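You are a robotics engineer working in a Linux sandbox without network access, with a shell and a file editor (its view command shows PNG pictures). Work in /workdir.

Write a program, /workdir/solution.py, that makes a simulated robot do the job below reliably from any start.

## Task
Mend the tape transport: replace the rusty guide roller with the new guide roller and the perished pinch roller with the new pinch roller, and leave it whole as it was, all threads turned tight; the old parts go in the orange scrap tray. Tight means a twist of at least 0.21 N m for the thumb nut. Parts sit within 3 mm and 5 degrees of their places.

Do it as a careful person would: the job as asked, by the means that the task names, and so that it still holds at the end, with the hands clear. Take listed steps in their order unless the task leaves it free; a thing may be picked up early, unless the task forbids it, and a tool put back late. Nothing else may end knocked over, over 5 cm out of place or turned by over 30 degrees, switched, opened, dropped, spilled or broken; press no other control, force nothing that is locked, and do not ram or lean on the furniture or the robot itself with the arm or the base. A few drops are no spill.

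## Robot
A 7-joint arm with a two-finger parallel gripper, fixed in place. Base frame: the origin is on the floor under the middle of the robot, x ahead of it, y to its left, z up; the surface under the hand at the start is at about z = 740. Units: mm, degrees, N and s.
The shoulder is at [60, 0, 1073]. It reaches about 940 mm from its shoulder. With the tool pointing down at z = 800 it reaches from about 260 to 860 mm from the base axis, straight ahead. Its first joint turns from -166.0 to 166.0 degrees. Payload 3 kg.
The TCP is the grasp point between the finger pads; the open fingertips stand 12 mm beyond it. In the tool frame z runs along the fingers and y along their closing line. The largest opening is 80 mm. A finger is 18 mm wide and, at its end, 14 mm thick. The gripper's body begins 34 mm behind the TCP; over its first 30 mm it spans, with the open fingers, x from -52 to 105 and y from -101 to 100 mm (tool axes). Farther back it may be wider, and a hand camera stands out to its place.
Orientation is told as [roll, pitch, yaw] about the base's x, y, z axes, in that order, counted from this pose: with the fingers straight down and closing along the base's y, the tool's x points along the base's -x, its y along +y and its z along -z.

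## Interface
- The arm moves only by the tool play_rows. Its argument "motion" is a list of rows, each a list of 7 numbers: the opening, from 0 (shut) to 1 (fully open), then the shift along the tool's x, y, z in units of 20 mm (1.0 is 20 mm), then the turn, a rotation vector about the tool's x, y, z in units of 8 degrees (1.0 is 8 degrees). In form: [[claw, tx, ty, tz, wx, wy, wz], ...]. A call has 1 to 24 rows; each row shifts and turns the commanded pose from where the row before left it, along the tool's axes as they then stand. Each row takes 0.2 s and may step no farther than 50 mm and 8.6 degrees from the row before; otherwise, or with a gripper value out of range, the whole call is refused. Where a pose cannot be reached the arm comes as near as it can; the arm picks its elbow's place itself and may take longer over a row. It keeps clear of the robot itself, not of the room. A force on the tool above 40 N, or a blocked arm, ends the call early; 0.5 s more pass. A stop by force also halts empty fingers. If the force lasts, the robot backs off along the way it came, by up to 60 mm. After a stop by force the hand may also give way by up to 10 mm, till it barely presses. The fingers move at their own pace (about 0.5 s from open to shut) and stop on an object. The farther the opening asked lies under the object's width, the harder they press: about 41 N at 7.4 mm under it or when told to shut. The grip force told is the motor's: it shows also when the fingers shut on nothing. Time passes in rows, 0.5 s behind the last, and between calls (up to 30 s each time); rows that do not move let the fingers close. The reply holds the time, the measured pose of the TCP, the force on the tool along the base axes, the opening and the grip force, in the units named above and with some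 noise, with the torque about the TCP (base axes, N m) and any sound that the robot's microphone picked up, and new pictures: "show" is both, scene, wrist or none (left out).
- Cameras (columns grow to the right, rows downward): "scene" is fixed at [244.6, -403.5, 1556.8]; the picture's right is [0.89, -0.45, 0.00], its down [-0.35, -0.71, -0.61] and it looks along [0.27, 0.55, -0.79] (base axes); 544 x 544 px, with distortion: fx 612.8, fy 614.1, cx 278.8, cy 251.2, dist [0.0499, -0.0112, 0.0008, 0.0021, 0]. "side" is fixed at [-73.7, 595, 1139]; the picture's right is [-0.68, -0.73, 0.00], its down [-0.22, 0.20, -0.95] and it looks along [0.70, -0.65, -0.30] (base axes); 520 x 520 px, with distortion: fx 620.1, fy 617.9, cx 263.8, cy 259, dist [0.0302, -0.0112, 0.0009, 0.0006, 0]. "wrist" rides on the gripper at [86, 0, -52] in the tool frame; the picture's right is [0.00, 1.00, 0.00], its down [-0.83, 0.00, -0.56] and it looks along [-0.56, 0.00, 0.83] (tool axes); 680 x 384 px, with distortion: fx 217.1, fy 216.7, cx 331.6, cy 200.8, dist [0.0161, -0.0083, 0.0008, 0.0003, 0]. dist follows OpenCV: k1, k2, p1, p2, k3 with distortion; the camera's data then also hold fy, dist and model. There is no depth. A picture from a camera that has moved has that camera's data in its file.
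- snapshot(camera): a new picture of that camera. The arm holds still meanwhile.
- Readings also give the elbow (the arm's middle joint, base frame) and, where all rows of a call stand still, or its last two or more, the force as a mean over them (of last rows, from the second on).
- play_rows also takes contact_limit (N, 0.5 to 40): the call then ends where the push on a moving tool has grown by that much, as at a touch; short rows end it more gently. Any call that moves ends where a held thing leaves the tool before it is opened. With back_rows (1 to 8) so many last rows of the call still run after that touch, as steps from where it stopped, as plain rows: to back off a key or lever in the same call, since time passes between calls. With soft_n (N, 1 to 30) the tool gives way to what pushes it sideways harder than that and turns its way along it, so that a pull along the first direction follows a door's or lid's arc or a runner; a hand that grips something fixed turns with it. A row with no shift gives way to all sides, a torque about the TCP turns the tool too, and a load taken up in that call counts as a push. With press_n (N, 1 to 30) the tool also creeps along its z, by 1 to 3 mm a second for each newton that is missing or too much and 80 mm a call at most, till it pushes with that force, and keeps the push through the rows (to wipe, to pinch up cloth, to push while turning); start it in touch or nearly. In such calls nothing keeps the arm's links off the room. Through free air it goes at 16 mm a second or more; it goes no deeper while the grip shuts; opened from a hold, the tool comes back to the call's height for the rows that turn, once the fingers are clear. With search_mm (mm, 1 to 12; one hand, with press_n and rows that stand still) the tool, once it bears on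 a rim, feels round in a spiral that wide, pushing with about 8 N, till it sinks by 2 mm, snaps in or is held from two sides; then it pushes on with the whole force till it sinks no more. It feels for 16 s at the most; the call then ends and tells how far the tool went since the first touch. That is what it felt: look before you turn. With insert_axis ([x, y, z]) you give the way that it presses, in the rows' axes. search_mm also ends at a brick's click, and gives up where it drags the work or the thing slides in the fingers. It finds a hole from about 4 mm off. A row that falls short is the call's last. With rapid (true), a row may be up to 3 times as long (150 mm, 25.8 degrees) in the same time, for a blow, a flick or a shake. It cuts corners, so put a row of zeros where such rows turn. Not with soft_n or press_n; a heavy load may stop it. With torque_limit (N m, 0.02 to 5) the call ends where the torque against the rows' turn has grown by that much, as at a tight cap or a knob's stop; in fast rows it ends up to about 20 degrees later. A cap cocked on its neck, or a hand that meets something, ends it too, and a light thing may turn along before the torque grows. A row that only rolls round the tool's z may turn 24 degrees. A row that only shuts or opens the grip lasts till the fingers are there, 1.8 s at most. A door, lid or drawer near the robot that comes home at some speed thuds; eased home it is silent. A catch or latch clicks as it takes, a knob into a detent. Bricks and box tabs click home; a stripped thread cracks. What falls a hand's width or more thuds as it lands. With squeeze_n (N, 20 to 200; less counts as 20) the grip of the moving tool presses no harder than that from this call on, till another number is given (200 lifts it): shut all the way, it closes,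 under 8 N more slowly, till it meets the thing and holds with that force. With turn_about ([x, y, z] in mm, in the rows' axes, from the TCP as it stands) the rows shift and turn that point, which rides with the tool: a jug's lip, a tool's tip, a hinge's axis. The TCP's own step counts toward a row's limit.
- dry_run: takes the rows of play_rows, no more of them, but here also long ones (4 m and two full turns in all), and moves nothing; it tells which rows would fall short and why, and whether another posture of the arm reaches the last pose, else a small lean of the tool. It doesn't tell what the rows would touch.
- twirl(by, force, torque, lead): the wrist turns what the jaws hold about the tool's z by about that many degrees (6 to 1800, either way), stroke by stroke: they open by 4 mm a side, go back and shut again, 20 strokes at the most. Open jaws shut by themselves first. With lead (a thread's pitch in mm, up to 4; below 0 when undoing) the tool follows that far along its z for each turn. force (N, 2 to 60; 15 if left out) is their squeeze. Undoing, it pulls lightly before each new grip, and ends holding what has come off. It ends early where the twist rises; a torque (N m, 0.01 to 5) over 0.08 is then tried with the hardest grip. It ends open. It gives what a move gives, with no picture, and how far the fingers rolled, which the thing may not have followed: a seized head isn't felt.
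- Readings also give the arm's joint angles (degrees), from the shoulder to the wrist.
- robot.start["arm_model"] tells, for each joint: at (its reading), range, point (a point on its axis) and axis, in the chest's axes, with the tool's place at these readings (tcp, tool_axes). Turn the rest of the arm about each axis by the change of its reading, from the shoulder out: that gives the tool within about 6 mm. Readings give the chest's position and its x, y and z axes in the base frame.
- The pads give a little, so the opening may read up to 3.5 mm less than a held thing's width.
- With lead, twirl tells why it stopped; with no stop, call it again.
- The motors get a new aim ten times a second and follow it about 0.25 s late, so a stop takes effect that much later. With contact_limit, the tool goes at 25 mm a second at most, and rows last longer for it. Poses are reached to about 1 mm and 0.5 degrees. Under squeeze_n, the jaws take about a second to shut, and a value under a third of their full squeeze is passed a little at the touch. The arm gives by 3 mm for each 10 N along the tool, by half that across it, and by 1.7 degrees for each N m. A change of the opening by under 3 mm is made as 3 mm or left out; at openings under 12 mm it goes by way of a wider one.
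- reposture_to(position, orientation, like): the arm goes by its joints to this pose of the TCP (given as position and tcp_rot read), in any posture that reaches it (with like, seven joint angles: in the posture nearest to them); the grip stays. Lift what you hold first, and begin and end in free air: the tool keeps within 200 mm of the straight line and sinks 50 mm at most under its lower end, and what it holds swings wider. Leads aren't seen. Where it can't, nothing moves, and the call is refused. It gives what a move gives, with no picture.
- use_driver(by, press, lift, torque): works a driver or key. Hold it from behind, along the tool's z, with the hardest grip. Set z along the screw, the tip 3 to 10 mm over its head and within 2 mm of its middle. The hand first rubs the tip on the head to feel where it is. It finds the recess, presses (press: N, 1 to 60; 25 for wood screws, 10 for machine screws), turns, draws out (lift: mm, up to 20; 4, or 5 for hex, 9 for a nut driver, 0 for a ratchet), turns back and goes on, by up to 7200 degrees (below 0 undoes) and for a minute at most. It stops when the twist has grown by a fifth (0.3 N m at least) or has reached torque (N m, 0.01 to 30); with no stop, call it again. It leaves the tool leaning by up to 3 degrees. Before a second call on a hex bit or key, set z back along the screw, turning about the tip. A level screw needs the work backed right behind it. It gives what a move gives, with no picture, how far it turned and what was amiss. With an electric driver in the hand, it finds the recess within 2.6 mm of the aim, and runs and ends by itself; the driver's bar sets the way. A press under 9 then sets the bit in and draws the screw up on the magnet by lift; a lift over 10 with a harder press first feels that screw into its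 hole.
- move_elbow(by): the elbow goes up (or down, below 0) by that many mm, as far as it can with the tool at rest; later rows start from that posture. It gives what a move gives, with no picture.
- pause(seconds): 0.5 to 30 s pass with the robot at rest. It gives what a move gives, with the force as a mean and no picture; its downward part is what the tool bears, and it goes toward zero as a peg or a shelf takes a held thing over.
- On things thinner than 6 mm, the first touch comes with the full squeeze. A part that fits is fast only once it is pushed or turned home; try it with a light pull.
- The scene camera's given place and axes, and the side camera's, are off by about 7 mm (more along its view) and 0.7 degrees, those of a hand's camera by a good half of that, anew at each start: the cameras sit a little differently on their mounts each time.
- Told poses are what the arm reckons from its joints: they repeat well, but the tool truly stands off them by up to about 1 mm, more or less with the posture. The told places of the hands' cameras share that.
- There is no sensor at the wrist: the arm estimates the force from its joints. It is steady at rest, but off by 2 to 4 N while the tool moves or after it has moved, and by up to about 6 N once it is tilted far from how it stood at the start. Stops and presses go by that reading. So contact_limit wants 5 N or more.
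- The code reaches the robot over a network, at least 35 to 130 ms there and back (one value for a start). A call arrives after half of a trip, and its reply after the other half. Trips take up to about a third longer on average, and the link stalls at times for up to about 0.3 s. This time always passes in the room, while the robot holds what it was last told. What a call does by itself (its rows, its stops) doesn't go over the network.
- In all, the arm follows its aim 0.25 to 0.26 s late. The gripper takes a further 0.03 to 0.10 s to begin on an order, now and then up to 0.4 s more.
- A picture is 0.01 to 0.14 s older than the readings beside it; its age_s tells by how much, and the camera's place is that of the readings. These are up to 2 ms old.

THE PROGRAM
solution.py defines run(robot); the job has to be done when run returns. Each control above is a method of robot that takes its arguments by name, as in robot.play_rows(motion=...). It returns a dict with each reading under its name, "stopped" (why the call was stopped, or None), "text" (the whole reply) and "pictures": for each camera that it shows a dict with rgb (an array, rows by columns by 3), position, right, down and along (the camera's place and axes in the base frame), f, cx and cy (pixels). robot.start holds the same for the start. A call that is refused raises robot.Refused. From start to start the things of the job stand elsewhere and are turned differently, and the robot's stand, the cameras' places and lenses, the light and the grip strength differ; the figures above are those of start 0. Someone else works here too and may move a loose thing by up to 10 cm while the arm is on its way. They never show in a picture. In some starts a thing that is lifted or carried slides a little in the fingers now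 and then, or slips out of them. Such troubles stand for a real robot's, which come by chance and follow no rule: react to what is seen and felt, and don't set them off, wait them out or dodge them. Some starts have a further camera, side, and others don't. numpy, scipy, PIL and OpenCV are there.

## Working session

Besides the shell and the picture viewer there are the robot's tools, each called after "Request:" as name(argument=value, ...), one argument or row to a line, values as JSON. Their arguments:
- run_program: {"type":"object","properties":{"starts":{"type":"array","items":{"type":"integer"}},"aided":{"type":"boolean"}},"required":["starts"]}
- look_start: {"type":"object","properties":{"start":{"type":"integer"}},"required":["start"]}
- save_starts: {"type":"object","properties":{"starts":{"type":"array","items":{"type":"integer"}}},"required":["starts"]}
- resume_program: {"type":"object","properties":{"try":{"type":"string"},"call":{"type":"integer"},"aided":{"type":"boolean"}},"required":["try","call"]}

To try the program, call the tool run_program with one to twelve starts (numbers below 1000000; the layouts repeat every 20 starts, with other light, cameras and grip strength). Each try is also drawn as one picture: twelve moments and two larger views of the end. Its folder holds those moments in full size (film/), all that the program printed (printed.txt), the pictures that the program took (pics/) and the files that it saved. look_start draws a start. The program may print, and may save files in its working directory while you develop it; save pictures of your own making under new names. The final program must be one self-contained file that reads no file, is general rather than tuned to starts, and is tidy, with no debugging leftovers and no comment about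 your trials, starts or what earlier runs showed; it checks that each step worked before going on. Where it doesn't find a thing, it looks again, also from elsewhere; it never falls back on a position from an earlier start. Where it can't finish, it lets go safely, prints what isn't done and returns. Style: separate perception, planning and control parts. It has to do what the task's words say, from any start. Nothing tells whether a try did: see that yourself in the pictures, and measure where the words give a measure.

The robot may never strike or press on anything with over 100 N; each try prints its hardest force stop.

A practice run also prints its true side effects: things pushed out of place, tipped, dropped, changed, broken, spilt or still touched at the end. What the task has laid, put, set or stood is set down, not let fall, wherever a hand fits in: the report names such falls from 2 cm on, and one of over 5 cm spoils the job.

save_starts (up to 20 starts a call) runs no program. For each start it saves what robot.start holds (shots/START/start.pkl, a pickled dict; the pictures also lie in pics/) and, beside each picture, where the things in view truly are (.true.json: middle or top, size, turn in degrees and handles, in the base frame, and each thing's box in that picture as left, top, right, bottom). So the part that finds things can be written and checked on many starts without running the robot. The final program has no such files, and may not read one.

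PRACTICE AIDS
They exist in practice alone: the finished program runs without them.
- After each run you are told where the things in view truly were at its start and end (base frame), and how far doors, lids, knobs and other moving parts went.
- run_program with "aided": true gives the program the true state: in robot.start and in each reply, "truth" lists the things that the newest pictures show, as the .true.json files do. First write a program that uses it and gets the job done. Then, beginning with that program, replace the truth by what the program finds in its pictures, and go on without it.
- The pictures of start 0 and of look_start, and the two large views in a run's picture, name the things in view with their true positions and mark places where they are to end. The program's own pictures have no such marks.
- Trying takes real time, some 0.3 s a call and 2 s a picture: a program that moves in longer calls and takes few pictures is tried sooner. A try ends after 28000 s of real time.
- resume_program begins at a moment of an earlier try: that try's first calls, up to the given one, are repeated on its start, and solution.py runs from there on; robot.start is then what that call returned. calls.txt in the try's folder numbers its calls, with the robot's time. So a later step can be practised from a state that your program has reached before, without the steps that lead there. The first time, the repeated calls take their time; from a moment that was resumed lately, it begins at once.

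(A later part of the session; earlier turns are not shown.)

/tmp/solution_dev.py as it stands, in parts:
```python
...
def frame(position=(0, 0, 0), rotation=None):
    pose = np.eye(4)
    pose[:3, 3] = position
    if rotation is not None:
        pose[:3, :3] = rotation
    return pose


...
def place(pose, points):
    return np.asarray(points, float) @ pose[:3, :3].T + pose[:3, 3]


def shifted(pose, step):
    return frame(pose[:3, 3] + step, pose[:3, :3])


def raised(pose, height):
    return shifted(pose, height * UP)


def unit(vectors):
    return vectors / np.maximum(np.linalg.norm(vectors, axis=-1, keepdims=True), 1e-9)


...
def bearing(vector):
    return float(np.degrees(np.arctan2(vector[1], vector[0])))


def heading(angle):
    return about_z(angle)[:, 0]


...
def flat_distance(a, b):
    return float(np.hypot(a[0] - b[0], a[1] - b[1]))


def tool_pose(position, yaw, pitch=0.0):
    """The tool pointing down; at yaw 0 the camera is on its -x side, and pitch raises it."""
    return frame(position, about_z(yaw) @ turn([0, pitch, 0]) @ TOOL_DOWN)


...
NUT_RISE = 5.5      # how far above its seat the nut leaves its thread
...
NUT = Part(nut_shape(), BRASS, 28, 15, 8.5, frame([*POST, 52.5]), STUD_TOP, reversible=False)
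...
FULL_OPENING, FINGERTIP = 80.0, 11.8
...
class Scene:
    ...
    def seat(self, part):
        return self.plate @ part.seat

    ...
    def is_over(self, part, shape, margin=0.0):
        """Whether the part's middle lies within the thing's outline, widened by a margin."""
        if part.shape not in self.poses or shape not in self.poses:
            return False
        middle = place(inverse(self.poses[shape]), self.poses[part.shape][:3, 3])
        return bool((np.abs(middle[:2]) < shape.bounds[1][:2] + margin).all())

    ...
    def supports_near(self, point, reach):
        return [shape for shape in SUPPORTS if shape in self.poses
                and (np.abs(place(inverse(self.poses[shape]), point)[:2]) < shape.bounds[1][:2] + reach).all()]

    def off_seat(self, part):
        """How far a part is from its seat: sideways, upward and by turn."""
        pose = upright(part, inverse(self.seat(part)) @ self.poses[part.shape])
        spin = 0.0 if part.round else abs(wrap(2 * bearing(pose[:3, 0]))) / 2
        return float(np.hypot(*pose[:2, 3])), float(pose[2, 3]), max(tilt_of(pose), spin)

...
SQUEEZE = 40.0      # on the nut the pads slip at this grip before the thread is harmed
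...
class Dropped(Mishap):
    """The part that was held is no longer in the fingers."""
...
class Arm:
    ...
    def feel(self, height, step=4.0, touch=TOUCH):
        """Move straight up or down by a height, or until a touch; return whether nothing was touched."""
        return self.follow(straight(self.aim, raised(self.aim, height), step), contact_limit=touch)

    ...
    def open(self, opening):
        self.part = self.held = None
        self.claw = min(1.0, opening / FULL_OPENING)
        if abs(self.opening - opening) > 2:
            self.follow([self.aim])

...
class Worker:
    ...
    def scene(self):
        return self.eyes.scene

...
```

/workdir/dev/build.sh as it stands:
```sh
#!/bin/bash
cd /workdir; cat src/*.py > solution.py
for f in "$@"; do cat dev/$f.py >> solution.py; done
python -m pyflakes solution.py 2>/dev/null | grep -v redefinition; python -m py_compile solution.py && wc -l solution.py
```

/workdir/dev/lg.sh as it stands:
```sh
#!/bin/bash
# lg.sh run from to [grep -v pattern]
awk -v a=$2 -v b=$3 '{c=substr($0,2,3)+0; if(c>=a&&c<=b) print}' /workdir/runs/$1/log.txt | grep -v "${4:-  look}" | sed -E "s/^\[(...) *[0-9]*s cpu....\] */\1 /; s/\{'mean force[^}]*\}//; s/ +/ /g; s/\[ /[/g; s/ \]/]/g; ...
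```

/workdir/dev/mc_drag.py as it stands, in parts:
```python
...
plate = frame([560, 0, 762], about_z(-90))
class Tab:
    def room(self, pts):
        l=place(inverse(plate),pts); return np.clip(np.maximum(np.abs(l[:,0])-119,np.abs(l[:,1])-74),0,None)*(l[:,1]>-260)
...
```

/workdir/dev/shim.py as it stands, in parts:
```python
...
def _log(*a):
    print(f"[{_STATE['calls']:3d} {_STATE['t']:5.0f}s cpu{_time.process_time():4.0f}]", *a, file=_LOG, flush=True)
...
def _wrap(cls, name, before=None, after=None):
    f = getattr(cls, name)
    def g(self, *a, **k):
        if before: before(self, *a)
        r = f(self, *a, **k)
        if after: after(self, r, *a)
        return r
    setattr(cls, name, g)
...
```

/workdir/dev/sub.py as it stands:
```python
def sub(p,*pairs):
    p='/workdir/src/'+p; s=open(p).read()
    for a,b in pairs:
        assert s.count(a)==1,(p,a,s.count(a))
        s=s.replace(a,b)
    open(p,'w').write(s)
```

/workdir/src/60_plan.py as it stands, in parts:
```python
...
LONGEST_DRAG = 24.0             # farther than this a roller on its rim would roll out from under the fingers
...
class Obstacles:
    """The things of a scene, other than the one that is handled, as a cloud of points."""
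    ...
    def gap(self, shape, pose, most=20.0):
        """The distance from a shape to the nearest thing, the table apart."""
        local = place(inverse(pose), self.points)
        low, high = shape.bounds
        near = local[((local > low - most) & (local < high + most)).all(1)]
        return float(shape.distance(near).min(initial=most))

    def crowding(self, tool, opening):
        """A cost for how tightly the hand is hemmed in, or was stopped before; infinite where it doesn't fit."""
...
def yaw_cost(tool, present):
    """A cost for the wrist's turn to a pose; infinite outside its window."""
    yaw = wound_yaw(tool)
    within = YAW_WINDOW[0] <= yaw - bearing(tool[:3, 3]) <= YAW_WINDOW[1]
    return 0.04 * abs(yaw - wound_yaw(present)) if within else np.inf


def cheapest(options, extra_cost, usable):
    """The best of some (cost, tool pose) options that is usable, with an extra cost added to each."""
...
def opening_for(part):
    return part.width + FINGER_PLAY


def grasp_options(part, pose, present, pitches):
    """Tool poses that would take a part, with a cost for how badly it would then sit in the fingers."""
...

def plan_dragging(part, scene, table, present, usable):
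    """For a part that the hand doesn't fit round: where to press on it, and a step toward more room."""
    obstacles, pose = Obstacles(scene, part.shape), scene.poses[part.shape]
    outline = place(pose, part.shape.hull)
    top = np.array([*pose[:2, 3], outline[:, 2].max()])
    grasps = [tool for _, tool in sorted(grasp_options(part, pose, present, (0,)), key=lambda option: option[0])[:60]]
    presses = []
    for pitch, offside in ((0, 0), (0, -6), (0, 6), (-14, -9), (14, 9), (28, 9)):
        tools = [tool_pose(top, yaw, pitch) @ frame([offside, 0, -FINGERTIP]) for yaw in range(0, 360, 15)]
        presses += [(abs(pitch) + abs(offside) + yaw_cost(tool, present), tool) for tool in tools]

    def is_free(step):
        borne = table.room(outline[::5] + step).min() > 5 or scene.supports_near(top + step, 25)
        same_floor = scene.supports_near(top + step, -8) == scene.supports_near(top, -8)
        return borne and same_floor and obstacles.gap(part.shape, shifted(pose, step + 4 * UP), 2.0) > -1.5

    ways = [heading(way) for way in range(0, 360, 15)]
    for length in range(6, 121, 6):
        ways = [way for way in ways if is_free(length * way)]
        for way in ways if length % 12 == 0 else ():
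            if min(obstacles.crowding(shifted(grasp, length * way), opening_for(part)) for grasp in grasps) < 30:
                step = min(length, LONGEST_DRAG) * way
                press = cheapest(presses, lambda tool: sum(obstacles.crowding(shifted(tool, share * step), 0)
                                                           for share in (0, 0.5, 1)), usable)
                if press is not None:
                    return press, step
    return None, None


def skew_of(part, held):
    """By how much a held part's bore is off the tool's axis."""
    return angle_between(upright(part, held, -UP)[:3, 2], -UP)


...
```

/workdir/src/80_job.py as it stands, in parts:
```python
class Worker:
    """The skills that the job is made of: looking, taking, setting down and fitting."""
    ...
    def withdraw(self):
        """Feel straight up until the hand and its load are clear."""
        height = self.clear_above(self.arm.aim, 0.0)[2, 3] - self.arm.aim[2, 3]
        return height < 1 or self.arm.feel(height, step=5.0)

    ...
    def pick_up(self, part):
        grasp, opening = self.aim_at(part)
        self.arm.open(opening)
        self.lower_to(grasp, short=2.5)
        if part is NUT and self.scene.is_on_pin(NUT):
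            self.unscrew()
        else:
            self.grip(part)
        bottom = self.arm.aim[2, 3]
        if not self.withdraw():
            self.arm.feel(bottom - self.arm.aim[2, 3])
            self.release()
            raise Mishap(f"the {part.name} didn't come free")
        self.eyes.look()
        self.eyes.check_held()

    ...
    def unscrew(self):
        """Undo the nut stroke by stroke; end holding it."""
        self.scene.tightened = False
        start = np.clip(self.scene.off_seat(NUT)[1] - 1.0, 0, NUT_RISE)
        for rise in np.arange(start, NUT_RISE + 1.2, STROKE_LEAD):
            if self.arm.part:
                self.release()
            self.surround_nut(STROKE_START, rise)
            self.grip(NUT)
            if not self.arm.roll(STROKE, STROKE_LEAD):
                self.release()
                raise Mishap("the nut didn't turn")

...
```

```bash
cd /workdir/dev; cat > /tmp/x.py <<'E'
import re
s=open('/workdir/src/60_plan.py').read()
a=s.index('def plan_dragging'); b=s.index('def skew_of')
s=s[:a]+'''def press_options(part, pose, scene, present):
    """Tool poses that have the shut fingertips on top of a part, with a cost for pressing aslant or off its middle."""
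    top = np.array([*pose[:2, 3], place(pose, part.shape.hull)[:, 2].max()])
    for x in (0,) if part.round else (0, -24, 24, -46, 46):
        for pitch, offside in ((0, 0), (0, -6), (0, 6), (-14, -9), (14, 9), (28, 9), (28, 3)):
            for yaw in bearing(scene.plate[:3, 0]) + np.arange(0, 360, 30):
                tool = tool_pose(top + x * heading(bearing(pose[:3, 0])), yaw, pitch) @ frame([offside, 0, -FINGERTIP])
                yield abs(x) + abs(pitch) + abs(offside) + yaw_cost(tool, present), tool


def ways_out(part, scene, table, obstacles, present):
    """Level shifts, the shortest first, that a part could be dragged by so that the hand would fit round it."""
    pose = scene.poses[part.shape]
    options = sorted(grasp_options(part, pose, present, (0,)), key=lambda option: option[0])[:60]

    def is_free(moved):
        middle = moved[:3, 3]
        return (scene.supports_near(middle, -3) == scene.supports_near(pose[:3, 3], -3)
                and (table.room([middle])[0] > 15 or scene.supports_near(middle, 40))
                and obstacles.gap(part.shape, raised(moved, 4.0), 2.0) > -1.5)

    ways = [heading(way) for way in bearing(pose[:3, 0]) + np.arange(0, 360, 15)]
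    for length in range(6, 121, 6):
        ways = [way for way in ways if is_free(shifted(pose, length * way))]
        for way in ways if length % 12 == 0 else ():
            if any(obstacles.crowding(shifted(tool, length * way), opening_for(part)) < 75 for _, tool in options):
                yield length * way


def plan_dragging(part, scene, table, present, usable):
    """For a part that the hand doesn't fit round: where to press on it, and a step toward more room."""
    obstacles = Obstacles(scene, part.shape)
    presses = [(cost + obstacles.crowding(tool, 0), tool)
               for cost, tool in press_options(part, scene.poses[part.shape], scene, present)]
    for way in ways_out(part, scene, table, obstacles, present):
        step = unit(way) * min(np.linalg.norm(way) + 4, LONGEST_DRAG)
        press = cheapest(presses, lambda tool: max(obstacles.crowding(shifted(tool, share * step), 0)
                                                   for share in (0.5, 1)), usable)
        if press is not None:
            return press, step
    return None, None


'''+s[b:]
open('/workdir/src/60_plan.py','w').write(s)
E
python /tmp/x.py; OMP_NUM_THREADS=1 timeout 578 python mc_drag.py 30 2 1 0 5
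```

```text
roller bridge (0,) direct 16/30 dragged [2, 1, 1, 1, 2, 1, 2, 1, 1, 2, 3, 1, 2] bad [(-11, -11, 0)] 11.4s
thumb nut (56,) direct 22/30 dragged [1, 1, 5, 1, 1, 2] bad [(-20, -19, 0), (12, -61, 0)] 5.9s
thumb nut (0, 180) direct 28/30 dragged [1, 1] bad [] 2.7s
new guide roller (90,) direct 22/30 dragged [1, 1, 1, 1, 1, 1, 1, 1] bad [] 2.4s
```

```bash
cd /workdir/dev; cat >> shim.py <<'E'
_wrap(Worker, "drag", before=lambda self, part: _log("== DRAG", part.name))
E
./build.sh shim drop
```

```text
2160 solution.py
```

Request:
run_program(
  starts=[21,26,28,34],
  aided=true,
)

```text
start 21: the program ran to its end; ended at 733 s after 443 calls; force stops 0; side effects: none; picture: runs/027_start21/film.png
truly, at the start (base frame, mm): guide roller middle [212.0, 524.0, 761.0], turned 84.0 degrees; pinch roller middle [304.0, 470.0, 761.0], turned -84.0 degrees; roller bridge middle [425.0, 354.0, 803.0], turned -45.0 degrees; thumb nut middle [425.0, 354.0, 814.0], turned -45.0 degrees; rusty guide roller middle [392.0, 387.0, 786.0], turned -45.0 degrees; perished pinch roller middle [457.0, 322.0, 786.0], turned -45.0 degrees; orange scrap tray top [625.0, 208.0, 744.0], turned -63.0 degrees; roller board middle [288.0, 519.0, 750.0], turned -43.0 degrees
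truly, at the end (base frame, mm): guide roller middle [389.0, 381.0, 786.0], turned 84.0 degrees; pinch roller middle [457.0, 318.0, 786.0], turned -24.0 degrees; roller bridge middle [423.0, 350.0, 803.0], turned -42.0 degrees; thumb nut middle [423.0, 350.0, 814.0], turned -150.0 degrees; rusty guide roller middle [642.0, 176.0, 756.0], turned -94.0 degrees; perished pinch roller middle [621.0, 220.0, 756.0], turned 24.0 degrees; orange scrap tray top [626.0, 208.0, 744.0], turned -63.0 degrees; scrap tray middle [626.0, 208.0, 755.0], turned -63.0 degrees; tape transport plate middle [446.0, 375.0, 777.0], turned -42.0 degrees; red patch lead middle [858.0, 173.0, 743.0]; pole board middle [736.0, 183.0, 653.0], turned -45.0 degrees; red patch plug middle [925.0, 268.0, 747.0], turned -45.0 degrees; blue patch lead middle [908.0, 123.0, 743.0]; tape transport leaflet middle [647.0, 576.0, 873.0], turned -45.0 degrees; red patch plug middle [954.0, 240.0, 747.0], turned -45.0 degrees; blue patch plug middle [975.0, 219.0, 747.0], turned -45.0 degrees
Trying again: the thumb nut didn't come free.
The tape transport is mended.
calls 443 time 732.6 cpu 139

start 26: the program ran to its end; ended at 888 s after 534 calls; force stops 0; side effects: none; picture: runs/027_start26/film.png
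truly, at the start (base frame, mm): guide roller middle [152.0, 662.0, 761.0], turned 39.0 degrees; pinch roller middle [220.0, 608.0, 761.0], turned 64.0 degrees; roller bridge middle [354.0, 496.0, 803.0], turned -45.0 degrees; thumb nut middle [354.0, 496.0, 814.0], turned -45.0 degrees; rusty guide roller middle [322.0, 528.0, 786.0], turned -45.0 degrees; perished pinch roller middle [387.0, 463.0, 786.0], turned -45.0 degrees; orange scrap tray top [575.0, 310.0, 744.0], turned -64.0 degrees; tape transport plate middle [378.0, 520.0, 777.0], turned -45.0 degrees; roller board middle [225.0, 651.0, 750.0], turned -46.0 degrees
truly, at the end (base frame, mm): guide roller middle [317.0, 519.0, 786.0], turned 39.0 degrees; pinch roller middle [385.0, 458.0, 786.0], turned 14.0 degrees; roller bridge middle [351.0, 489.0, 803.0], turned -42.0 degrees; thumb nut middle [351.0, 489.0, 814.0], turned -29.0 degrees; rusty guide roller middle [559.0, 341.0, 756.0], turned -49.0 degrees; perished pinch roller middle [583.0, 293.0, 756.0], turned -79.0 degrees; orange scrap tray top [575.0, 310.0, 744.0], turned -64.0 degrees; scrap tray middle [575.0, 310.0, 755.0], turned -64.0 degrees; red patch lead middle [787.0, 314.0, 743.0]; blue patch lead middle [837.0, 265.0, 743.0]; red patch plug middle [855.0, 410.0, 747.0], turned -45.0 degrees; tape transport plate middle [374.0, 514.0, 777.0], turned -42.0 degrees; red patch plug middle [883.0, 381.0, 747.0], turned -45.0 degrees; blue patch plug middle [904.0, 360.0, 747.0], turned -45.0 degrees; blue patch plug middle [933.0, 332.0, 747.0], turned -45.0 degrees; tape transport leaflet middle [576.0, 718.0, 873.0], turned -45.0 degrees
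Trying again: the thumb nut didn't come free.
Trying again: the thumb nut didn't come free.
The tape transport is mended.
calls 534 time 888.2 cpu 177

start 28: the program ran to its end; ended at 787 s after 474 calls; force stops 0; side effects: none; picture: runs/027_start28/film.png
truly, at the start (base frame, mm): guide roller middle [237.0, 741.0, 761.0], turned -45.0 degrees; pinch roller middle [252.0, 675.0, 761.0], turned -179.0 degrees; roller bridge middle [389.0, 531.0, 803.0], turned -45.0 degrees; thumb nut middle [389.0, 531.0, 814.0], turned -45.0 degrees; rusty guide roller middle [357.0, 564.0, 786.0], turned -45.0 degrees; perished pinch roller middle [422.0, 499.0, 786.0], turned -45.0 degrees; orange scrap tray top [617.0, 366.0, 744.0], turned -42.0 degrees; scrap tray middle [617.0, 366.0, 755.0], turned -42.0 degrees
truly, at the end (base frame, mm): guide roller middle [357.0, 563.0, 786.0], turned -25.0 degrees; pinch roller middle [422.0, 498.0, 786.0], turned 121.0 degrees; roller bridge middle [389.0, 530.0, 803.0], turned -45.0 degrees; thumb nut middle [389.0, 530.0, 814.0], turned -22.0 degrees; rusty guide roller middle [591.0, 389.0, 756.0], turned 0.0 degrees; perished pinch roller middle [639.0, 346.0, 756.0], turned -57.0 degrees; orange scrap tray top [617.0, 366.0, 744.0], turned -42.0 degrees; scrap tray middle [617.0, 366.0, 755.0], turned -42.0 degrees; red patch lead middle [823.0, 349.0, 743.0]; blue patch lead middle [872.0, 300.0, 743.0]; red patch plug middle [890.0, 445.0, 747.0], turned -45.0 degrees; red patch plug middle [918.0, 417.0, 747.0], turned -45.0 degrees; tape transport plate middle [413.0, 555.0, 777.0], turned -45.0 degrees; blue patch plug middle [940.0, 396.0, 747.0], turned -45.0 degrees; blue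 patch plug middle [968.0, 367.0, 747.0], turned -45.0 degrees; tape transport leaflet middle [611.0, 753.0, 873.0], turned -45.0 degrees
The tape transport is mended.
calls 474 time 786.6 cpu 126

start 34: the program ran to its end; ended at 781 s after 446 calls; force stops 0; side effects: none; picture: runs/027_start34/film.png
truly, at the start (base frame, mm): guide roller middle [633.0, 286.0, 761.0], turned 22.0 degrees; pinch roller middle [652.0, 225.0, 761.0], turned -93.0 degrees; roller bridge middle [651.0, 0.0, 803.0], turned -90.0 degrees; thumb nut middle [651.0, 0.0, 814.0], turned -90.0 degrees; rusty guide roller middle [651.0, 46.0, 786.0], turned -90.0 degrees; perished pinch roller middle [651.0, -46.0, 786.0], turned -90.0 degrees; orange scrap tray top [684.0, -280.0, 744.0], turned -98.0 degrees
truly, at the end (base frame, mm): guide roller middle [650.0, 45.0, 786.0], turned 23.0 degrees; pinch roller middle [650.0, -46.0, 786.0], turned -47.0 degrees; roller bridge middle [650.0, 0.0, 803.0], turned -90.0 degrees; thumb nut middle [650.0, -1.0, 814.0], turned 158.0 degrees; rusty guide roller middle [689.0, -244.0, 756.0], turned -55.0 degrees; perished pinch roller middle [681.0, -298.0, 756.0], turned 104.0 degrees; orange scrap tray top [684.0, -280.0, 744.0], turned -98.0 degrees; scrap tray middle [684.0, -280.0, 755.0], turned -98.0 degrees; red patch lead middle [829.0, -435.0, 743.0]; blue patch lead middle [829.0, -505.0, 743.0]; red patch plug middle [944.0, -415.0, 747.0], turned -90.0 degrees; tape transport plate middle [684.0, 0.0, 777.0], turned -90.0 degrees; red patch plug middle [944.0, -455.0, 747.0], turned -90.0 degrees; blue patch plug middle [944.0, -485.0, 747.0], turned -90.0 degrees; blue patch plug middle [944.0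, -525.0, 747.0], turned -90.0 degrees; tape transport leaflet middle [965.0, 0.0, 873.0], turned -90.0 degrees
The tape transport is mended.
calls 446 time 781.4 cpu 144
```

```bash
cd /workdir; ls runs/027_start26 runs/027_start26/film | tr '\n' ' '; echo; grep -h "see plate\|RECOVER\|DROP\|DRAG\|carry_out" runs/027_start26/log.txt | sed -E 's/ +/ /g; s/\[ /[/g; s/cpu [0-9]*//' | awk '{ if ($0 ~ /see plate/) { match($0,/\[[0-9. ]*\] tilt/); s=substr($0,RSTART+1,RLENGTH-7); split(s,a," "); if ((a[1]-x)^2+(a[2]-y)^2>2) {print; x=a[1]; y=a[2]} } else print }' | cut -c1-120
```

```text
runs/027_start26: calls.txt film film.png log.txt pics printed.txt solution.py views.pkl  runs/027_start26/film: 00_0s.png 01_35s.png 02_96s.png 03_123s.png 04_158s.png 05_201s.png 06_281s.png 07_356s.png 08_439s.png 09_566s.png 10_775s.png 11_888s.png 
[18 45s ] == carry_out take off the thumb nut
[20 72s ] see plate 0.83 [378.3 519.1 761.9] tilt 0 yaw -45.0 err [0.3 -0.9 -15.1] true tilt 0 yaw -45.0 
[79 174s ] == DROP thumb nut
[79 174s ] == RECOVER test drop of thumb nut
[108 220s ] == RECOVER the thumb nut didn't come free
[113 224s ] see plate 0.83 [375.6 516.3 761.9] tilt 0 yaw -43.6 err [-0.4 -0.7 -15.1] true tilt 0 yaw -44.0 
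[139 266s ] == RECOVER the thumb nut didn't come free
[143 271s ] see plate 0.83 [373.2 514. 762. ] tilt 0 yaw -41.9 err [-0.8 -1. -15. ] true tilt 0 yaw -42.0 
[178 329s ] == carry_out take off the bridge
[188 344s ] == DROP roller bridge
[188 344s ] == RECOVER test drop of roller bridge
[215 386s ] == carry_out scrap the rusty guide roller
[227 406s ] == DROP rusty guide roller
[227 406s ] == RECOVER test drop of rusty guide roller
[236 421s ] see plate 0.74 [375.3 513. 762.1] tilt 0 yaw -42.1 err [1.3 -2. -14.9] true tilt 0 yaw -42.0 
[257 448s ] == carry_out fit the new guide roller
[274 474s ] == DROP new guide roller
[274 474s ] == RECOVER test drop of new guide roller
[277 478s ] see plate 0.77 [373.9 513.9 761.7] tilt 0 yaw -42.0 err [-0.1 -1.1 -15.3] true tilt 0 yaw -42.0 
[282 515s ] see plate 0.72 [372.1 514.7 762.7] tilt 0 yaw -42.0 err [-1.9 -0.3 -14.3] true tilt 0 yaw -42.0 
[291 527s ] see plate 0.83 [373.6 513.9 762.4] tilt 0 yaw -42.0 err [-0.4 -1.1 -14.6] true tilt 0 yaw -42.0 
[299 538s ] == carry_out scrap the perished pinch roller
[309 552s ] == DROP perished pinch roller
[309 552s ] == RECOVER test drop of perished pinch roller
[337 604s ] == carry_out fit the new pinch roller
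[351 626s ] == DROP new pinch roller
[351 626s ] == RECOVER test drop of new pinch roller
[378 666s ] == carry_out put the bridge back
[389 682s ] == DROP roller bridge
[389 682s ] == RECOVER test drop of roller bridge
[417 718s ] == carry_out screw the thumb nut tight
[429 736s ] == DROP thumb nut
[429 736s ] == RECOVER test drop of thumb nut
[527 874s ] == carry_out make sure that the rusty guide roller is in the tray
[530 879s ] == carry_out make sure that the perished pinch roller is in the tray
```

View /workdir/runs/027_start26/film.png

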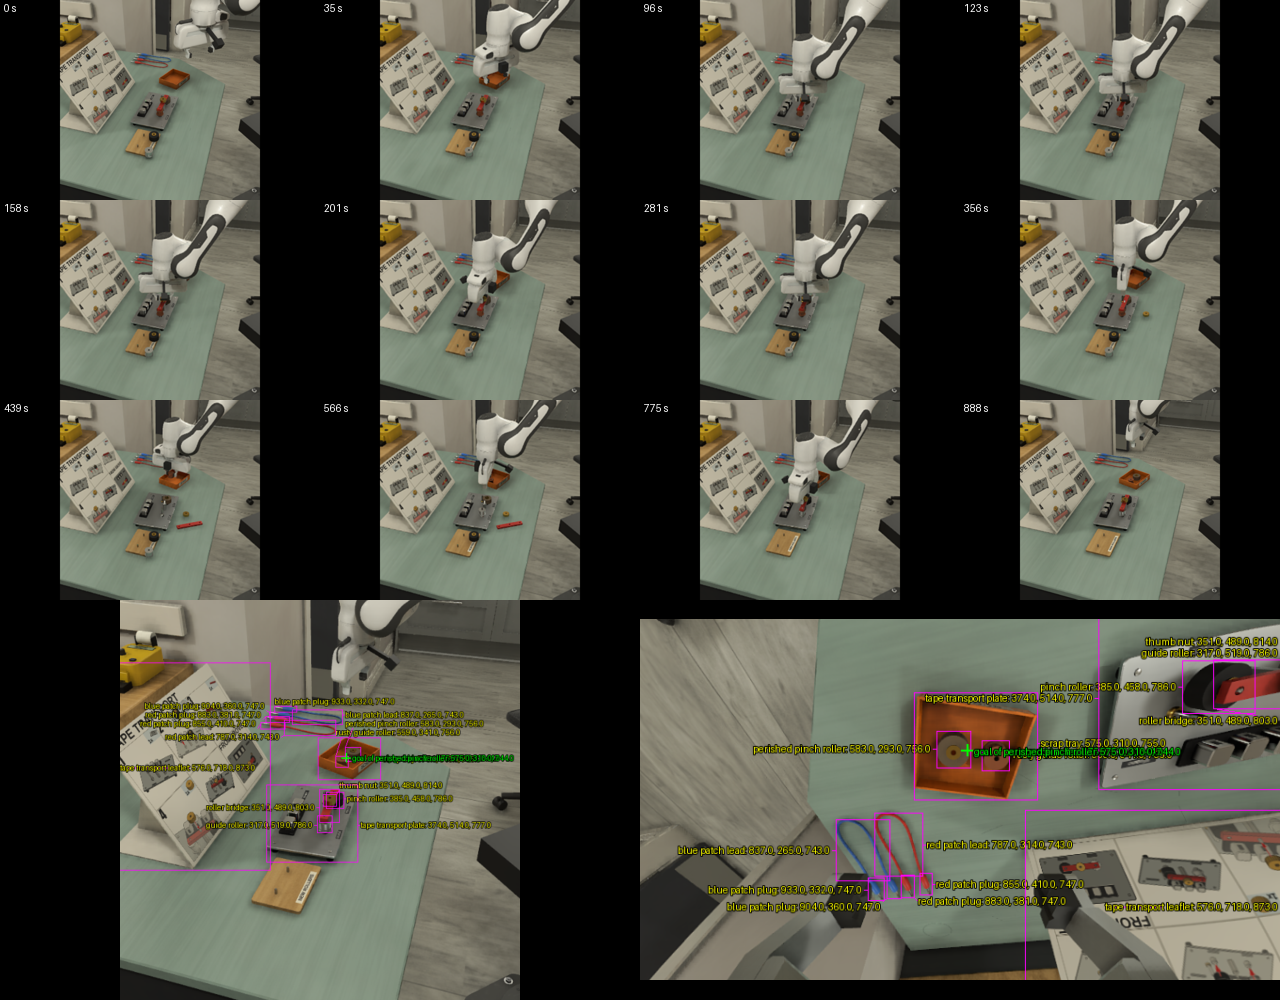

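```bash
cd /workdir; dev/lg.sh 027_start26 76 146 | cut -c1-175
```

```text
 76 play 11 [353.4 494.6 830.1] [0. 0.1 -144.9] F [0.1 0.4 -1.2] Tz -0.05 w 26.4 
 77 play 5 cont [353.6 494.5 855.3] [0. 0.1 -145.2] F [-0.4 1. -2.3] Tz 0.04 w 26.4 
 78 play 1 [353.5 494.6 855.3] [0. 0.1 -145.2] F [-0.6 0.8 -1.7] Tz 0.04 w 32.5 
 79 play 1 [353.6 494.6 855.3] [0. 0.1 -145.2] F [-0.5 0.8 -1.7] Tz 0.04 w 0.2 
 79 == DROP thumb nut
 79 == RECOVER test drop of thumb nut
 80 play 1 [353.6 494.6 855.3] [0. 0.1 -145.2] F [-0.5 0.8 -1.6] Tz 0.04 w 38.2 
 80 == look_for thumb nut
 81 play 24 [353.3 494.4 890.] [0. -0.2 54.9] F [-0.6 0.1 -1.] Tz -0.02 w 38.2 
 82 see plate 0.77 [377.6 517.9 761.9] tilt 0 yaw -44.8 err [-0.4 -1.1 -15.1] tt 0 yaw -45.0 
 82 see thumb nut 0.79 [354. 494.2 819.7] tilt 1 yaw -0.1 err [0. -0.8 -0.3] tt 0 yaw 82.0 
 82 == inspect thumb nut
 83 play 1 [353.4 494.4 890.1] [0. -0.2 55.] F [-0.5 0.2 -0.9] Tz -0.03 w 80.0 
 84 play 3 [353.4 494.3 885.2] [0. -0.2 55.] F [1.1 1.2 -1.5] Tz -0.16 w 80.0 
 85 see plate 0.79 [377.5 518.1 761.8] tilt 0 yaw -44.8 err [-0.5 -0.9 -15.2] tt 0 yaw -45.0 
 85 see thumb nut 0.78 [353.6 493.9 820.4] tilt 0 yaw -44.8 err [-0.4 -1.1 0.4] tt 0 yaw 82.0 
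 85 == pick_up thumb nut
 85 == aim_at thumb nut
 86 play 3 [353.6 493.7 889.5] [0. -0.2 50.7] F [-0.1 0.3 -1.2] Tz 0.04 w 80.0 
 87 play 1 [353.3 493.6 888.5] [0. -0.2 50.2] F [-0.2 -0.4 -1.2] Tz -0.01 w 80.0 
 88 see plate 0.79 [377.5 518.1 761.8] tilt 0 yaw -44.8 err [-0.5 -0.9 -15.2] tt 0 yaw -45.0 
 88 see thumb nut 0.75 [353.5 493.9 820.5] tilt 0 yaw -44.8 err [-0.5 -1.1 0.5] tt 0 yaw 82.0 
 89 play 1 [353.3 493.6 888.5] [0. -0.2 50.2] F [-0.2 -0.3 -1.1] Tz -0.03 w 40.3 
 90 play 4 [353. 493.6 854.6] [0. -0.1 50.2] F [-0.2 0.7 -0.7] Tz 0.06 w 37.2 
 91 play 6 cont [352.9 493.6 832.8] [0. -0.2 50.2] F [1. -0.5 -0.6] Tz -0.09 w 37.2 
 92 play 3 cont [353. 493.4 829.1] [0. -0.2 50.2] F [0.6 -0.8 0.6] Tz -0.07 w 37.2 
 92 == unscrew
 93 play 4 torq [353.1 493.4 829.3] [0.2 0.1 -26.] F [0.4 -0.2 -0.3] Tz -0.04 w 37.2 
 94 play 1 [353.4 494.4 828.3] [-0.3 0. -25.5] F [-0.5 0.9 0.] Tz 0.0 w 37.2 
 95 play 1 [353.4 494.5 828.3] [-0.2 0. -25.5] F [1.6 2.5 1.8] Tz -0.06 w 26.4 
 96 play 11 [353.2 493.9 828.8] [0.3 -0.3 -145.] F [-3. -2.6 0.5] Tz -0.13 w 26.8 
 97 play 1 [353.4 494.1 828.9] [0.3 -0.2 -145.4] F [-0.4 -1.2 -0.3] Tz -0.16 w 37.6 
 98 play 11 torq [353.6 494.1 829.6] [-0.1 -0.2 -25.5] F [1.2 0.4 -0.8] Tz -0.13 w 37.6 
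 99 play 1 [352.8 493.5 828.3] [-0.1 -0.1 -25.2] F [0. 0. -0.1] Tz -0.07 w 37.6 
100 play 1 [352.4 493.8 827.6] [0. 0.4 -25.1] F [0.1 0. -1.1] Tz 0.08 w 26.4 
101 play 11 [353.5 493.1 828.8] [-0.1 -0.2 -145.3] F [2.1 -1.6 -1.5] Tz 0.05 w 26.8 
102 play 1 [352.6 493.7 828.7] [0. -0.1 -145.1] F [0.7 -1.2 0.1] Tz 0.02 w 37.6 
103 play 11 torq [353. 493.4 828.6] [0.1 0.3 -25.6] F [-1.7 0.5 -1.1] Tz -0.04 w 37.6 
104 play 1 [352.6 493. 828.8] [0.1 0.3 -25.1] F [-0.3 -0.1 -1.1] Tz -0.06 w 26.6 
105 play 11 [353.3 492.9 829.6] [-0.1 -0.3 -145.] F [-0.8 -3.2 -1.2] Tz 0.0 w 26.8 
106 play 4 cont [353. 492.9 829.8] [0.1 -0.3 -144.7] F [-0.6 -0.1 -0.9] Tz -0.07 w 26.4 STOP stopped in row 3: the force on the tool changed by as much as was aske 
107 play 1 cont [353.1 492.9 829.8] [0.1 -0.3 -145.] F [0.1 0.3 -0.9] Tz -0.13 w 26.4 
108 play 1 [352.1 493.2 829.8] [0.1 -0.3 -145.] F [-0.1 -0.1 -0.2] Tz 0.0 w 37.4 
108 == RECOVER the thumb nut didn't come free
109 play 5 cont [353. 493.6 854.2] [0.1 -0.3 -145.] F [-1. 0.6 -0.5] Tz -0.08 w 37.4 
109 == pick_up thumb nut
109 == aim_at thumb nut
110 play 1 [353.1 493.5 854.1] [0.1 -0.3 -145.] F [-0.8 0.4 -0.6] Tz -0.08 w 80.0 
111 play 4 [352.2 492.9 889.1] [-0.1 0.3 -140.7] F [-0.2 -1.1 -1.] Tz -0.19 w 80.0 
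112 play 1 [352. 493.1 888.9] [0. -0.2 -140.2] F [-0.5 0.4 -0.2] Tz -0.07 w 80.0 
113 see plate 0.83 [375.6 516.3 761.9] tilt 0 yaw -43.6 err [-0.4 -0.7 -15.1] tt 0 yaw -44.0 
113 see thumb nut 0.71 [352.2 491.7 820.] tilt 0 yaw -43.6 err [-0.8 -1.3 -0.] tt 0 yaw 82.0 
114 play 1 [352.7 492.8 889.2] [0.1 -0.2 -140.2] F [-0.1 0.8 -1.1] Tz -0.01 w 38.4 
115 play 4 [352.5 491.8 855.] [0.1 -0.2 -140.2] F [0.1 1.2 -0.7] Tz -0.11 w 38.4 
116 play 6 cont [352.3 491.9 832.3] [0.1 -0.2 -140.2] F [-0.6 0.4 -0.4] Tz 0.06 w 38.4 
117 play 3 cont [352.3 491.7 828.5] [0.1 -0.2 -140.2] F [1. 0.2 -0.1] Tz -0.07 w 38.4 
117 == unscrew
118 play 11 torq [352.6 491.9 829.] [0. 0.2 -26.2] F [0.8 0.1 -1.7] Tz -0.04 w 38.4 
119 play 1 [352.1 492.2 826.9] [0. 0.2 -25.4] F [0.3 1.1 -1.] Tz -0.15 w 38.4 
120 play 1 [352.3 492.6 827.2] [0.1 0.2 -25.3] F [1.4 2.5 -0.9] Tz -0.16 w 26.8 
121 play 11 [351.7 491.5 828.6] [0.1 0.2 -145.] F [-0.3 -0.3 0.] Tz -0.07 w 26.8 
122 play 1 [351.7 491.6 828.6] [0.1 0.2 -145.5] F [0.1 0.2 0.3] Tz -0.14 w 37.8 
123 play 11 torq [352.4 491.6 828.8] [-0.1 0. -25.6] F [0.1 -0.1 -0.4] Tz 0.04 w 37.8 
124 play 1 [351.2 491.2 827.9] [0. 0.1 -25.2] F [0.7 -0.3 0.] Tz 0.0 w 37.8 
125 play 1 [351.4 491.6 828.] [0. 0.1 -25.2] F [0.4 0. -0.6] Tz -0.11 w 26.6 
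126 play 11 [351.4 490.9 829.1] [0.1 0.2 -145.2] F [1.9 -1.2 -1.] Tz 0.08 w 26.8 
127 play 1 [350.3 491.4 828.9] [0.1 0.3 -145.2] F [0.5 0.5 -0.9] Tz -0.13 w 37.6 
128 play 11 torq [351.4 491.7 829.1] [0.1 0. -25.5] F [-1. -0.4 -0.4] Tz -0.22 w 37.6 
129 play 1 [351.1 490.6 828.] [0. 0. -25.2] F [0.8 -0.8 -0.3] Tz -0.18 w 37.6 
130 play 1 [351.2 490.8 828.1] [0.1 0. -25.3] F [1. -0.2 -0.9] Tz -0.18 w 26.8 
131 play 11 [351.1 490.1 829.1] [0.1 0.1 -145.1] F [-1.2 -3.6 -1.7] Tz -0.1 w 27.0 
132 play 1 [350.9 490.4 829.2] [0.1 0.1 -145.1] F [1.1 1. -1.6] Tz -0.03 w 37.8 
133 play 11 torq [351. 490.7 829.3] [-0.1 0.2 -25.8] F [0.1 0.6 -0.9] Tz 0.02 w 37.8 
134 play 1 [350.8 489.7 828.5] [-0.1 -0.3 -25.4] F [0.1 0.3 -0.5] Tz -0.16 w 37.8 
135 play 1 [350.7 490. 828.5] [0. -0.3 -25.4] F [0.3 0.6 -0.3] Tz -0.07 w 26.8 
136 play 11 [351.5 489.9 829.8] [0.1 0.2 -144.8] F [1.3 1.9 -2.1] Tz -0.1 w 26.8 
137 play 4 cont [351.3 490. 829.9] [0.3 0.1 -145.] F [0.5 0.7 -0.8] Tz -0.13 w 26.8 STOP stopped in row 3: the force on the tool changed by as much as was aske 
138 play 1 cont [351.2 490.1 829.8] [0.2 0.2 -145.] F [0.3 0.2 1.6] Tz -0.13 w 26.8 
139 play 1 [351.2 490.2 828.7] [0.2 0.2 -145.] F [0.3 0.3 -1.] Tz 0.0 w 37.6 
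139 == RECOVER the thumb nut didn't come free
140 play 6 cont [351.2 490.3 857.5] [0.2 0.2 -145.] F [0.5 0.4 -0.8] Tz -0.28 w 37.6 
140 == pick_up thumb nut
140 == aim_at thumb nut
141 play 1 [351.2 490.4 857.4] [0.2 0.2 -145.] F [0.6 0.4 -0.7] Tz -0.29 w 79.6 
142 play 4 [350.7 490.1 889.7] [-0.1 0.1 -150.3] F [-0.4 0.2 -0.5] Tz 0.0 w 79.6 
143 see plate 0.83 [373.2 514. 762.] tilt 0 yaw -41.9 err [-0.8 -1. -15.] tt 0 yaw -42.0 
143 see thumb nut 0.73 [350.3 489.1 820.] tilt 0 yaw -41.9 err [-0.7 -0.9 0.] tt 0 yaw 85.0 
144 play 1 [350.5 490.1 889.6] [-0.1 0.1 -150.2] F [-0.3 0.4 -0.5] Tz 0.0 w 39.5 
145 play 4 [350.1 489. 854.4] [-0.1 0.1 -150.2] F [0.8 -0.3 -1.] Tz -0.09 w 39.5 
146 play 6 cont [350.3 489.5 832.3] [-0.1 0.1 -150.2] F [0.2 -0.8 -0.9] Tz 0.0 w 39.5 
```

```bash
cd /workdir; dev/lg.sh 027_start26 147 170 | cut -c1-130; echo; grep -n "didn't come" -B14 runs/027_start21/log.txt | grep "play\|DROP" | sed -E 's/ +/ /g; s/\[ /[/g; s/cpu [0-9]*//' | cut -c1-130; grep "see thumb" runs/027_start21/log.txt | sed -E 's/ +/ /g' | cut -c1-140 | head -8
```

```text
147 play 3 cont [350. 488.6 828.2] [-0.1 0.1 -150.2] F [-0.3 -1.1 -0.8] Tz 0.09 w 39.5 
147 == unscrew
148 play 11 torq [349.9 489. 828.5] [0. 0.4 -26.] F [-0.6 0.3 -0.8] Tz -0.16 w 39.5 
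149 play 1 [349.6 489.2 827.2] [0. -0.2 -25.7] F [0.5 0.3 -0.2] Tz -0.06 w 39.5 
150 play 1 [349.9 489.6 827.3] [0. -0.2 -25.7] F [0.6 -0.7 0.2] Tz -0.06 w 26.8 
151 play 11 [350.9 489.9 829.1] [0.4 0.2 -145.2] F [3.7 1.3 -0.9] Tz -0.14 w 26.8 
152 play 1 [350.1 489.5 828.7] [0.1 0.2 -145.4] F [1.2 -0.6 -1.3] Tz -0.06 w 37.8 
153 play 11 torq [350.8 489.1 828.5] [0. -0.1 -26.] F [1.6 -0.2 -1.3] Tz -0.02 w 37.8 
154 play 1 [350.5 489.2 828.5] [-0.1 -0.1 -25.4] F [-1. -0.1 -0.7] Tz -0.06 w 26.8 
155 play 11 [350.6 489.7 829.3] [0.2 0.4 -145.4] F [0.7 0.5 -1.8] Tz -0.01 w 26.8 
156 play 1 [350.6 489.5 829.4] [0.2 0.4 -145.5] F [0.5 -0.4 -0.6] Tz -0.05 w 37.8 
157 play 11 torq [350.3 489.7 829.7] [0.1 -0.2 -25.7] F [0.4 -0.3 -0.9] Tz -0.12 w 37.8 
158 play 1 [350.5 489.7 829.1] [0.1 -0.2 -25.4] F [-0.2 -0.8 -0.5] Tz 0.04 w 37.8 
159 play 1 [350.5 489.7 829.] [0.1 -0.2 -25.4] F [-0.1 -0.8 -0.5] Tz 0.04 w 26.8 
160 play 11 [350.8 489.8 829.5] [0. 0.1 -145.4] F [-1.1 -0.7 -0.2] Tz -0.19 w 26.8 
161 play 1 [350.7 489.6 829.8] [0. 0.1 -145.5] F [-0.8 0.7 0.4] Tz 0.04 w 37.6 
162 play 11 torq [351.2 489.4 829.7] [0. 0.1 -25.8] F [0.9 0.6 -0.9] Tz -0.06 w 37.6 
163 play 1 [350. 490.2 828.8] [-0.1 0. -25.3] F [1.3 0.3 -0.5] Tz -0.11 w 37.6 
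164 play 1 [350. 490.2 828.7] [-0.1 0. -25.3] F [0.4 -0.2 -0.5] Tz -0.04 w 26.8 
165 play 11 [350.8 490. 830.2] [0.2 0.4 -144.7] F [4.8 0.8 -1.2] Tz -0.04 w 26.8 
166 play 4 cont [350.1 489.5 849.3] [0.2 0.3 -145.2] F [-0.5 0. 0.] Tz 0.03 w 26.8 
167 held thumb nut 0.92 [-0.9 -0. 8.4] skew 0.2 moved [-0.1 -0. -0.3 -0.2 0.2 -0.] err [0.4 -0.6 0.] tt 0 yaw -35.0
167 == set_down thumb nut
168 play 24 [292.8 412.1 790.9] [-0.1 0.1 63.5] F [0.8 0.3 -0.6] Tz -0.01 w 26.8 
169 held thumb nut 0.87 [-0.8 0. 8.3] skew 0.3 moved [0.2 0. -0.2 -0. -0.3 0.] err [0.3 -0.8 0.4] tt 0 yaw 174.0
170 play 3 [292.9 412. 789.3] [-0.1 0.1 63.5] F [0.5 -0.5 -1.4] Tz -0.09 w 26.8 

127-[98 207s ] play 11 [423.3 353.3 829.7] [0. -0.2 -160. ] F [-1.4 -3.1 1.1] Tz -0.13 w 27.3 
128-[99 208s ] play 1 [423. 354.4 829.7] [0. -0.2 -160. ] F [0.2 -0.7 1. ] Tz 0.05 w 38.2 
129-[100 210s ] play 11 torq [423.7 354.3 830.3] [-0.3 0.1 -40.6] F [0.6 -0.6 0.9] Tz 0.11 w 38.2 
130-[101 211s ] play 1 [422.9 353.2 828.7] [-0.3 0. -40.1] F [1.4 -0.9 1.1] Tz 0.07 w 38.2 
131-[102 212s ] play 1 [423.1 353.5 828.5] [-0.1 -0.2 -39.8] F [1.2 -0.6 1.1] Tz -0.03 w 27.2 
132-[103 215s ] play 11 [422.5 351.3 829.4] [0.2 0.1 -160.2] F [-2.2 -7.2 2.8] Tz -0.25 w 27.3 
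133-[104 216s ] play 1 [422.5 351.3 829.4] [0.2 0.1 -160.3] F [0.6 -0.6 0.7] Tz 0.07 w 38.2 
134-[105 219s ] play 11 torq [423. 352.6 829.7] [0. 0.1 -40.4] F [-0.4 -0.8 1.3] Tz -0.14 w 38.2 
135-[106 220s ] play 1 [422.7 351.5 829.3] [0. 0.1 -40.1] F [0.2 -0.2 1.6] Tz -0.16 w 38.2 
136-[107 221s ] play 1 [422.3 351.6 829.4] [0.1 0.1 -39.7] F [2.4 1.4 1.3] Tz -0.15 w 27.2 
137-[108 224s ] play 11 [422.5 350.3 829.9] [0.2 0. -160.2] F [1.2 -3.4 0.4] Tz -0.37 w 27.2 
138-[109 225s ] play 4 cont [422.5 350.7 830.2] [0.2 0. -159.8] F [1. -2.5 0.3] Tz -0.05 w 27.1 STOP stopped in row 2: the force o
139-[110 226s ] play 1 cont [422.5 350.7 830. ] [0.2 0.1 -159.9] F [0.8 -1.4 0.5] Tz -0.01 w 27.1 STOP stopped in row 1: the force
140-[111 227s ] play 1 [422.4 351.9 829.9] [0.2 0. -159.9] F [1.4 -1. 0.7] Tz -0.07 w 38.1 
[ 22 80s cpu 69] see thumb nut 0.79 [424.2 354.5 814.7] tilt 0 yaw -44.9 err [-0.8 0.5 0.7] true tilt 0 yaw -45.0 
[ 86 187s cpu 74] see thumb nut 0.75 [424.3 354.5 819.9] tilt 1 yaw -0.0 err [-0.7 0.5 -0.1] true tilt 0 yaw 77.0 
[ 89 194s cpu 75] see thumb nut 0.76 [424.1 354.1 820.6] tilt 0 yaw -44.9 err [-0.9 0.1 0.6] true tilt 0 yaw 77.0 
[ 91 195s cpu 75] see thumb nut 0.78 [423.9 354.4 820.6] tilt 0 yaw -44.9 err [-1.1 0.4 0.6] true tilt 0 yaw 77.0 
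[116 232s cpu 76] see thumb nut 0.80 [421.9 350.5 819.8] tilt 0 yaw -42.9 err [-1.1 -0.5 -0.2] true tilt 0 yaw 82.0 
[151 287s cpu 78] see thumb nut 0.79 [416.8 219.5 747.7] tilt 0 yaw -149.9 err [-1.2 -0.5 0.7] true tilt 0 yaw -22.0 
[320 552s cpu 132] see thumb nut 0.74 [417.6 219.2 747.7] tilt 0 yaw -149.8 err [-0.4 -0.8 0.7] true tilt 0 yaw -22.0 
[354 595s cpu 135] see thumb nut 0.81 [417.1 219.1 747.7] tilt 0 yaw -149.8 err [-0.9 -0.9 0.7] true tilt 0 yaw -22.0 
```

```bash
cd /workdir; dev/lg.sh 027_start21 20 146 | grep "play 11 \[\|==\|cont" | grep -v "aim_at\|pick_up" | cut -c1-110
```

```text
 25 play 6 cont [424.8 354. 827.2] [-0.1 0. 59.9] F [0.4 -1.4 1.3] Tz 0.03 w 38.0 
 26 play 3 cont [424.8 354.3 822.9] [-0.1 0. 59.9] F [0.7 -1. 1.4] Tz -0.03 w 38.0 
 26 == unscrew
 29 play 11 [424.5 354.5 823.9] [0. 0. -160.1] F [1.9 -1.8 -1.3] Tz -0.08 w 27.1 
 33 play 11 [424.3 354.5 825.4] [-0.1 0. -159.9] F [1.1 -1.9 0.2] Tz 0.07 w 26.9 
 38 play 11 [425.4 354.8 825.4] [0. 0.3 -159.5] F [4.5 0.5 -2.] Tz -0.07 w 27.1 
 44 play 11 [424.3 354.6 825.7] [-0.1 0. -159.9] F [-0.3 -2.3 0.5] Tz 0.0 w 27.1 
 48 play 11 [424.7 354.4 827.4] [-0.1 0.1 -159.9] F [1.7 -0.5 0.4] Tz -0.13 w 26.9 
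 53 play 11 [423.8 354. 827.6] [-0.1 0.2 -159.5] F [-1.9 -2.4 0.3] Tz -0.06 w 27.1 
 58 play 11 [424.7 354.5 828.3] [0.1 0. -159.5] F [4.5 -1.8 0.5] Tz -0.05 w 27.1 
 62 play 11 [424.8 354.6 829.] [0.1 0.2 -159.3] F [4.1 2. -3.1] Tz -0.11 w 27.1 
 66 play 11 [424.7 354.9 830.] [0. -0.1 -159.5] F [2.7 -1.5 1.1] Tz -0.03 w 27.1 
 72 play 11 [424.6 354.8 829.9] [0. 0. -159.8] F [0.9 -1.2 -0.7] Tz 0.0 w 27.1 
 77 play 11 [424.5 354.6 829.4] [0. 0.2 -159.9] F [0.8 -1.2 1.4] Tz -0.12 w 27.1 
 78 play 4 cont [424.8 354.9 845.6] [-0.1 -0.3 -159.9] F [-0.1 -0.6 -0.6] Tz -0.14 w 27.1 
 79 == set_down thumb nut
 82 == DROP thumb nut
 82 == RECOVER test drop of thumb nut
 83 == look_for thumb nut
 86 == inspect thumb nut
 94 play 6 cont [423.7 354.4 832.9] [0.3 0.2 39.8] F [1.3 -1.2 1.4] Tz -0.02 w 38.0 
 95 play 3 cont [423.5 354.2 828.8] [0.3 0.2 39.8] F [0.9 -0.7 1.4] Tz 0.05 w 38.0 
 95 == unscrew
 98 play 11 [423.3 353.3 829.7] [0. -0.2 -160.] F [-1.4 -3.1 1.1] Tz -0.13 w 27.3 
103 play 11 [422.5 351.3 829.4] [0.2 0.1 -160.2] F [-2.2 -7.2 2.8] Tz -0.25 w 27.3 
108 play 11 [422.5 350.3 829.9] [0.2 0. -160.2] F [1.2 -3.4 0.4] Tz -0.37 w 27.2 
109 play 4 cont [422.5 350.7 830.2] [0.2 0. -159.8] F [1. -2.5 0.3] Tz -0.05 w 27.1 STOP stopped in row 2: the
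110 play 1 cont [422.5 350.7 830.] [0.2 0.1 -159.9] F [0.8 -1.4 0.5] Tz -0.01 w 27.1 STOP stopped in row 1: th
111 == RECOVER the thumb nut didn't come free
112 play 5 cont [422.2 351.5 854.] [0.2 0.1 -159.9] F [0.2 0.2 -0.6] Tz -0.06 w 38.1 
119 play 6 cont [421.9 350.8 832.4] [0. 0.1 -159.9] F [0.8 -0.6 2.8] Tz -0.04 w 37.7 
120 play 3 cont [421.5 350.9 828.] [0. 0. -159.9] F [0.7 0.1 2.7] Tz 0.02 w 37.7 
120 == unscrew
124 play 11 [423.2 350.5 828.9] [-0.2 0.1 -159.6] F [4.8 -0.5 0.8] Tz -0.06 w 27.1 
129 play 11 [422.6 350.3 829.1] [0. 0. -159.7] F [-3. -0.5 0.6] Tz -0.03 w 27.1 
133 play 11 [423. 350.4 830.7] [0. 0. -159.7] F [-0.5 -1.6 -0.2] Tz 0.01 w 27.1 
138 play 11 [422.3 350.3 830.] [-0.2 -0.2 -159.4] F [-1.7 -2. 1.] Tz 0.01 w 26.9 
139 play 4 cont [423.7 350.3 850.5] [-0.2 -0.1 -159.7] F [1. -1.8 -1.7] Tz -0.05 w 26.9 
140 == set_down thumb nut
145 play 8 cont [416.7 219.8 759.7] [-0.1 0. -147.4] F [0.7 -1.6 1.9] Tz 0.08 w 26.9 
146 play 4 cont [416.8 219.1 756.] [0. 0. -147.5] F [0.4 -0.5 2.2] Tz 0.04 w 26.9 STOP stopped in row 4: the f
```

```bash
cd /workdir/dev; cat > /tmp/x.py <<'E'
from sub import sub
sub('80_job.py',
('''        if not self.withdraw():
            self.arm.feel(bottom''','''        if not (self.arm.feel(4.5, step=1.5) and self.withdraw()):
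            self.arm.feel(bottom'''),
('''        start = np.clip(self.scene.off_seat(NUT)[1] - 1.0, 0, NUT_RISE)
''','''        start = np.clip(self.scene.off_seat(NUT)[1], 1.0, NUT_RISE) - 1.0
'''))
E
PYTHONPATH=.:$PYTHONPATH python /tmp/x.py
cat > studtest.py <<'E'

_n = [0]
_withdraw = Worker.withdraw
def _wd(self):
    arm = self.arm
    if arm.part is NUT and _n[0] < 2 and self.scene.is_over.__self__ and flat_distance(arm.aim[:3, 3], self.scene.seat(NUT)[:3, 3]) < 5:
        _n[0] += 1
        arm.feel(12 + 8 * _n[0], step=5.0)
        rows = lambda claw: arm.robot.play_rows(motion=[[claw, 0, 0, 0, 0, 0, 0]], squeeze_n=SQUEEZE)
        rows(min(1, (arm.opening + 6) / 80)); arm.reply = rows(0.0)
        _log("== DROP"); raise Dropped("test drop")
    return _withdraw(self)
Worker.withdraw = _wd
STEPS = STEPS[:1]
E
./build.sh shim studtest
```

```text
2143 solution.py
```

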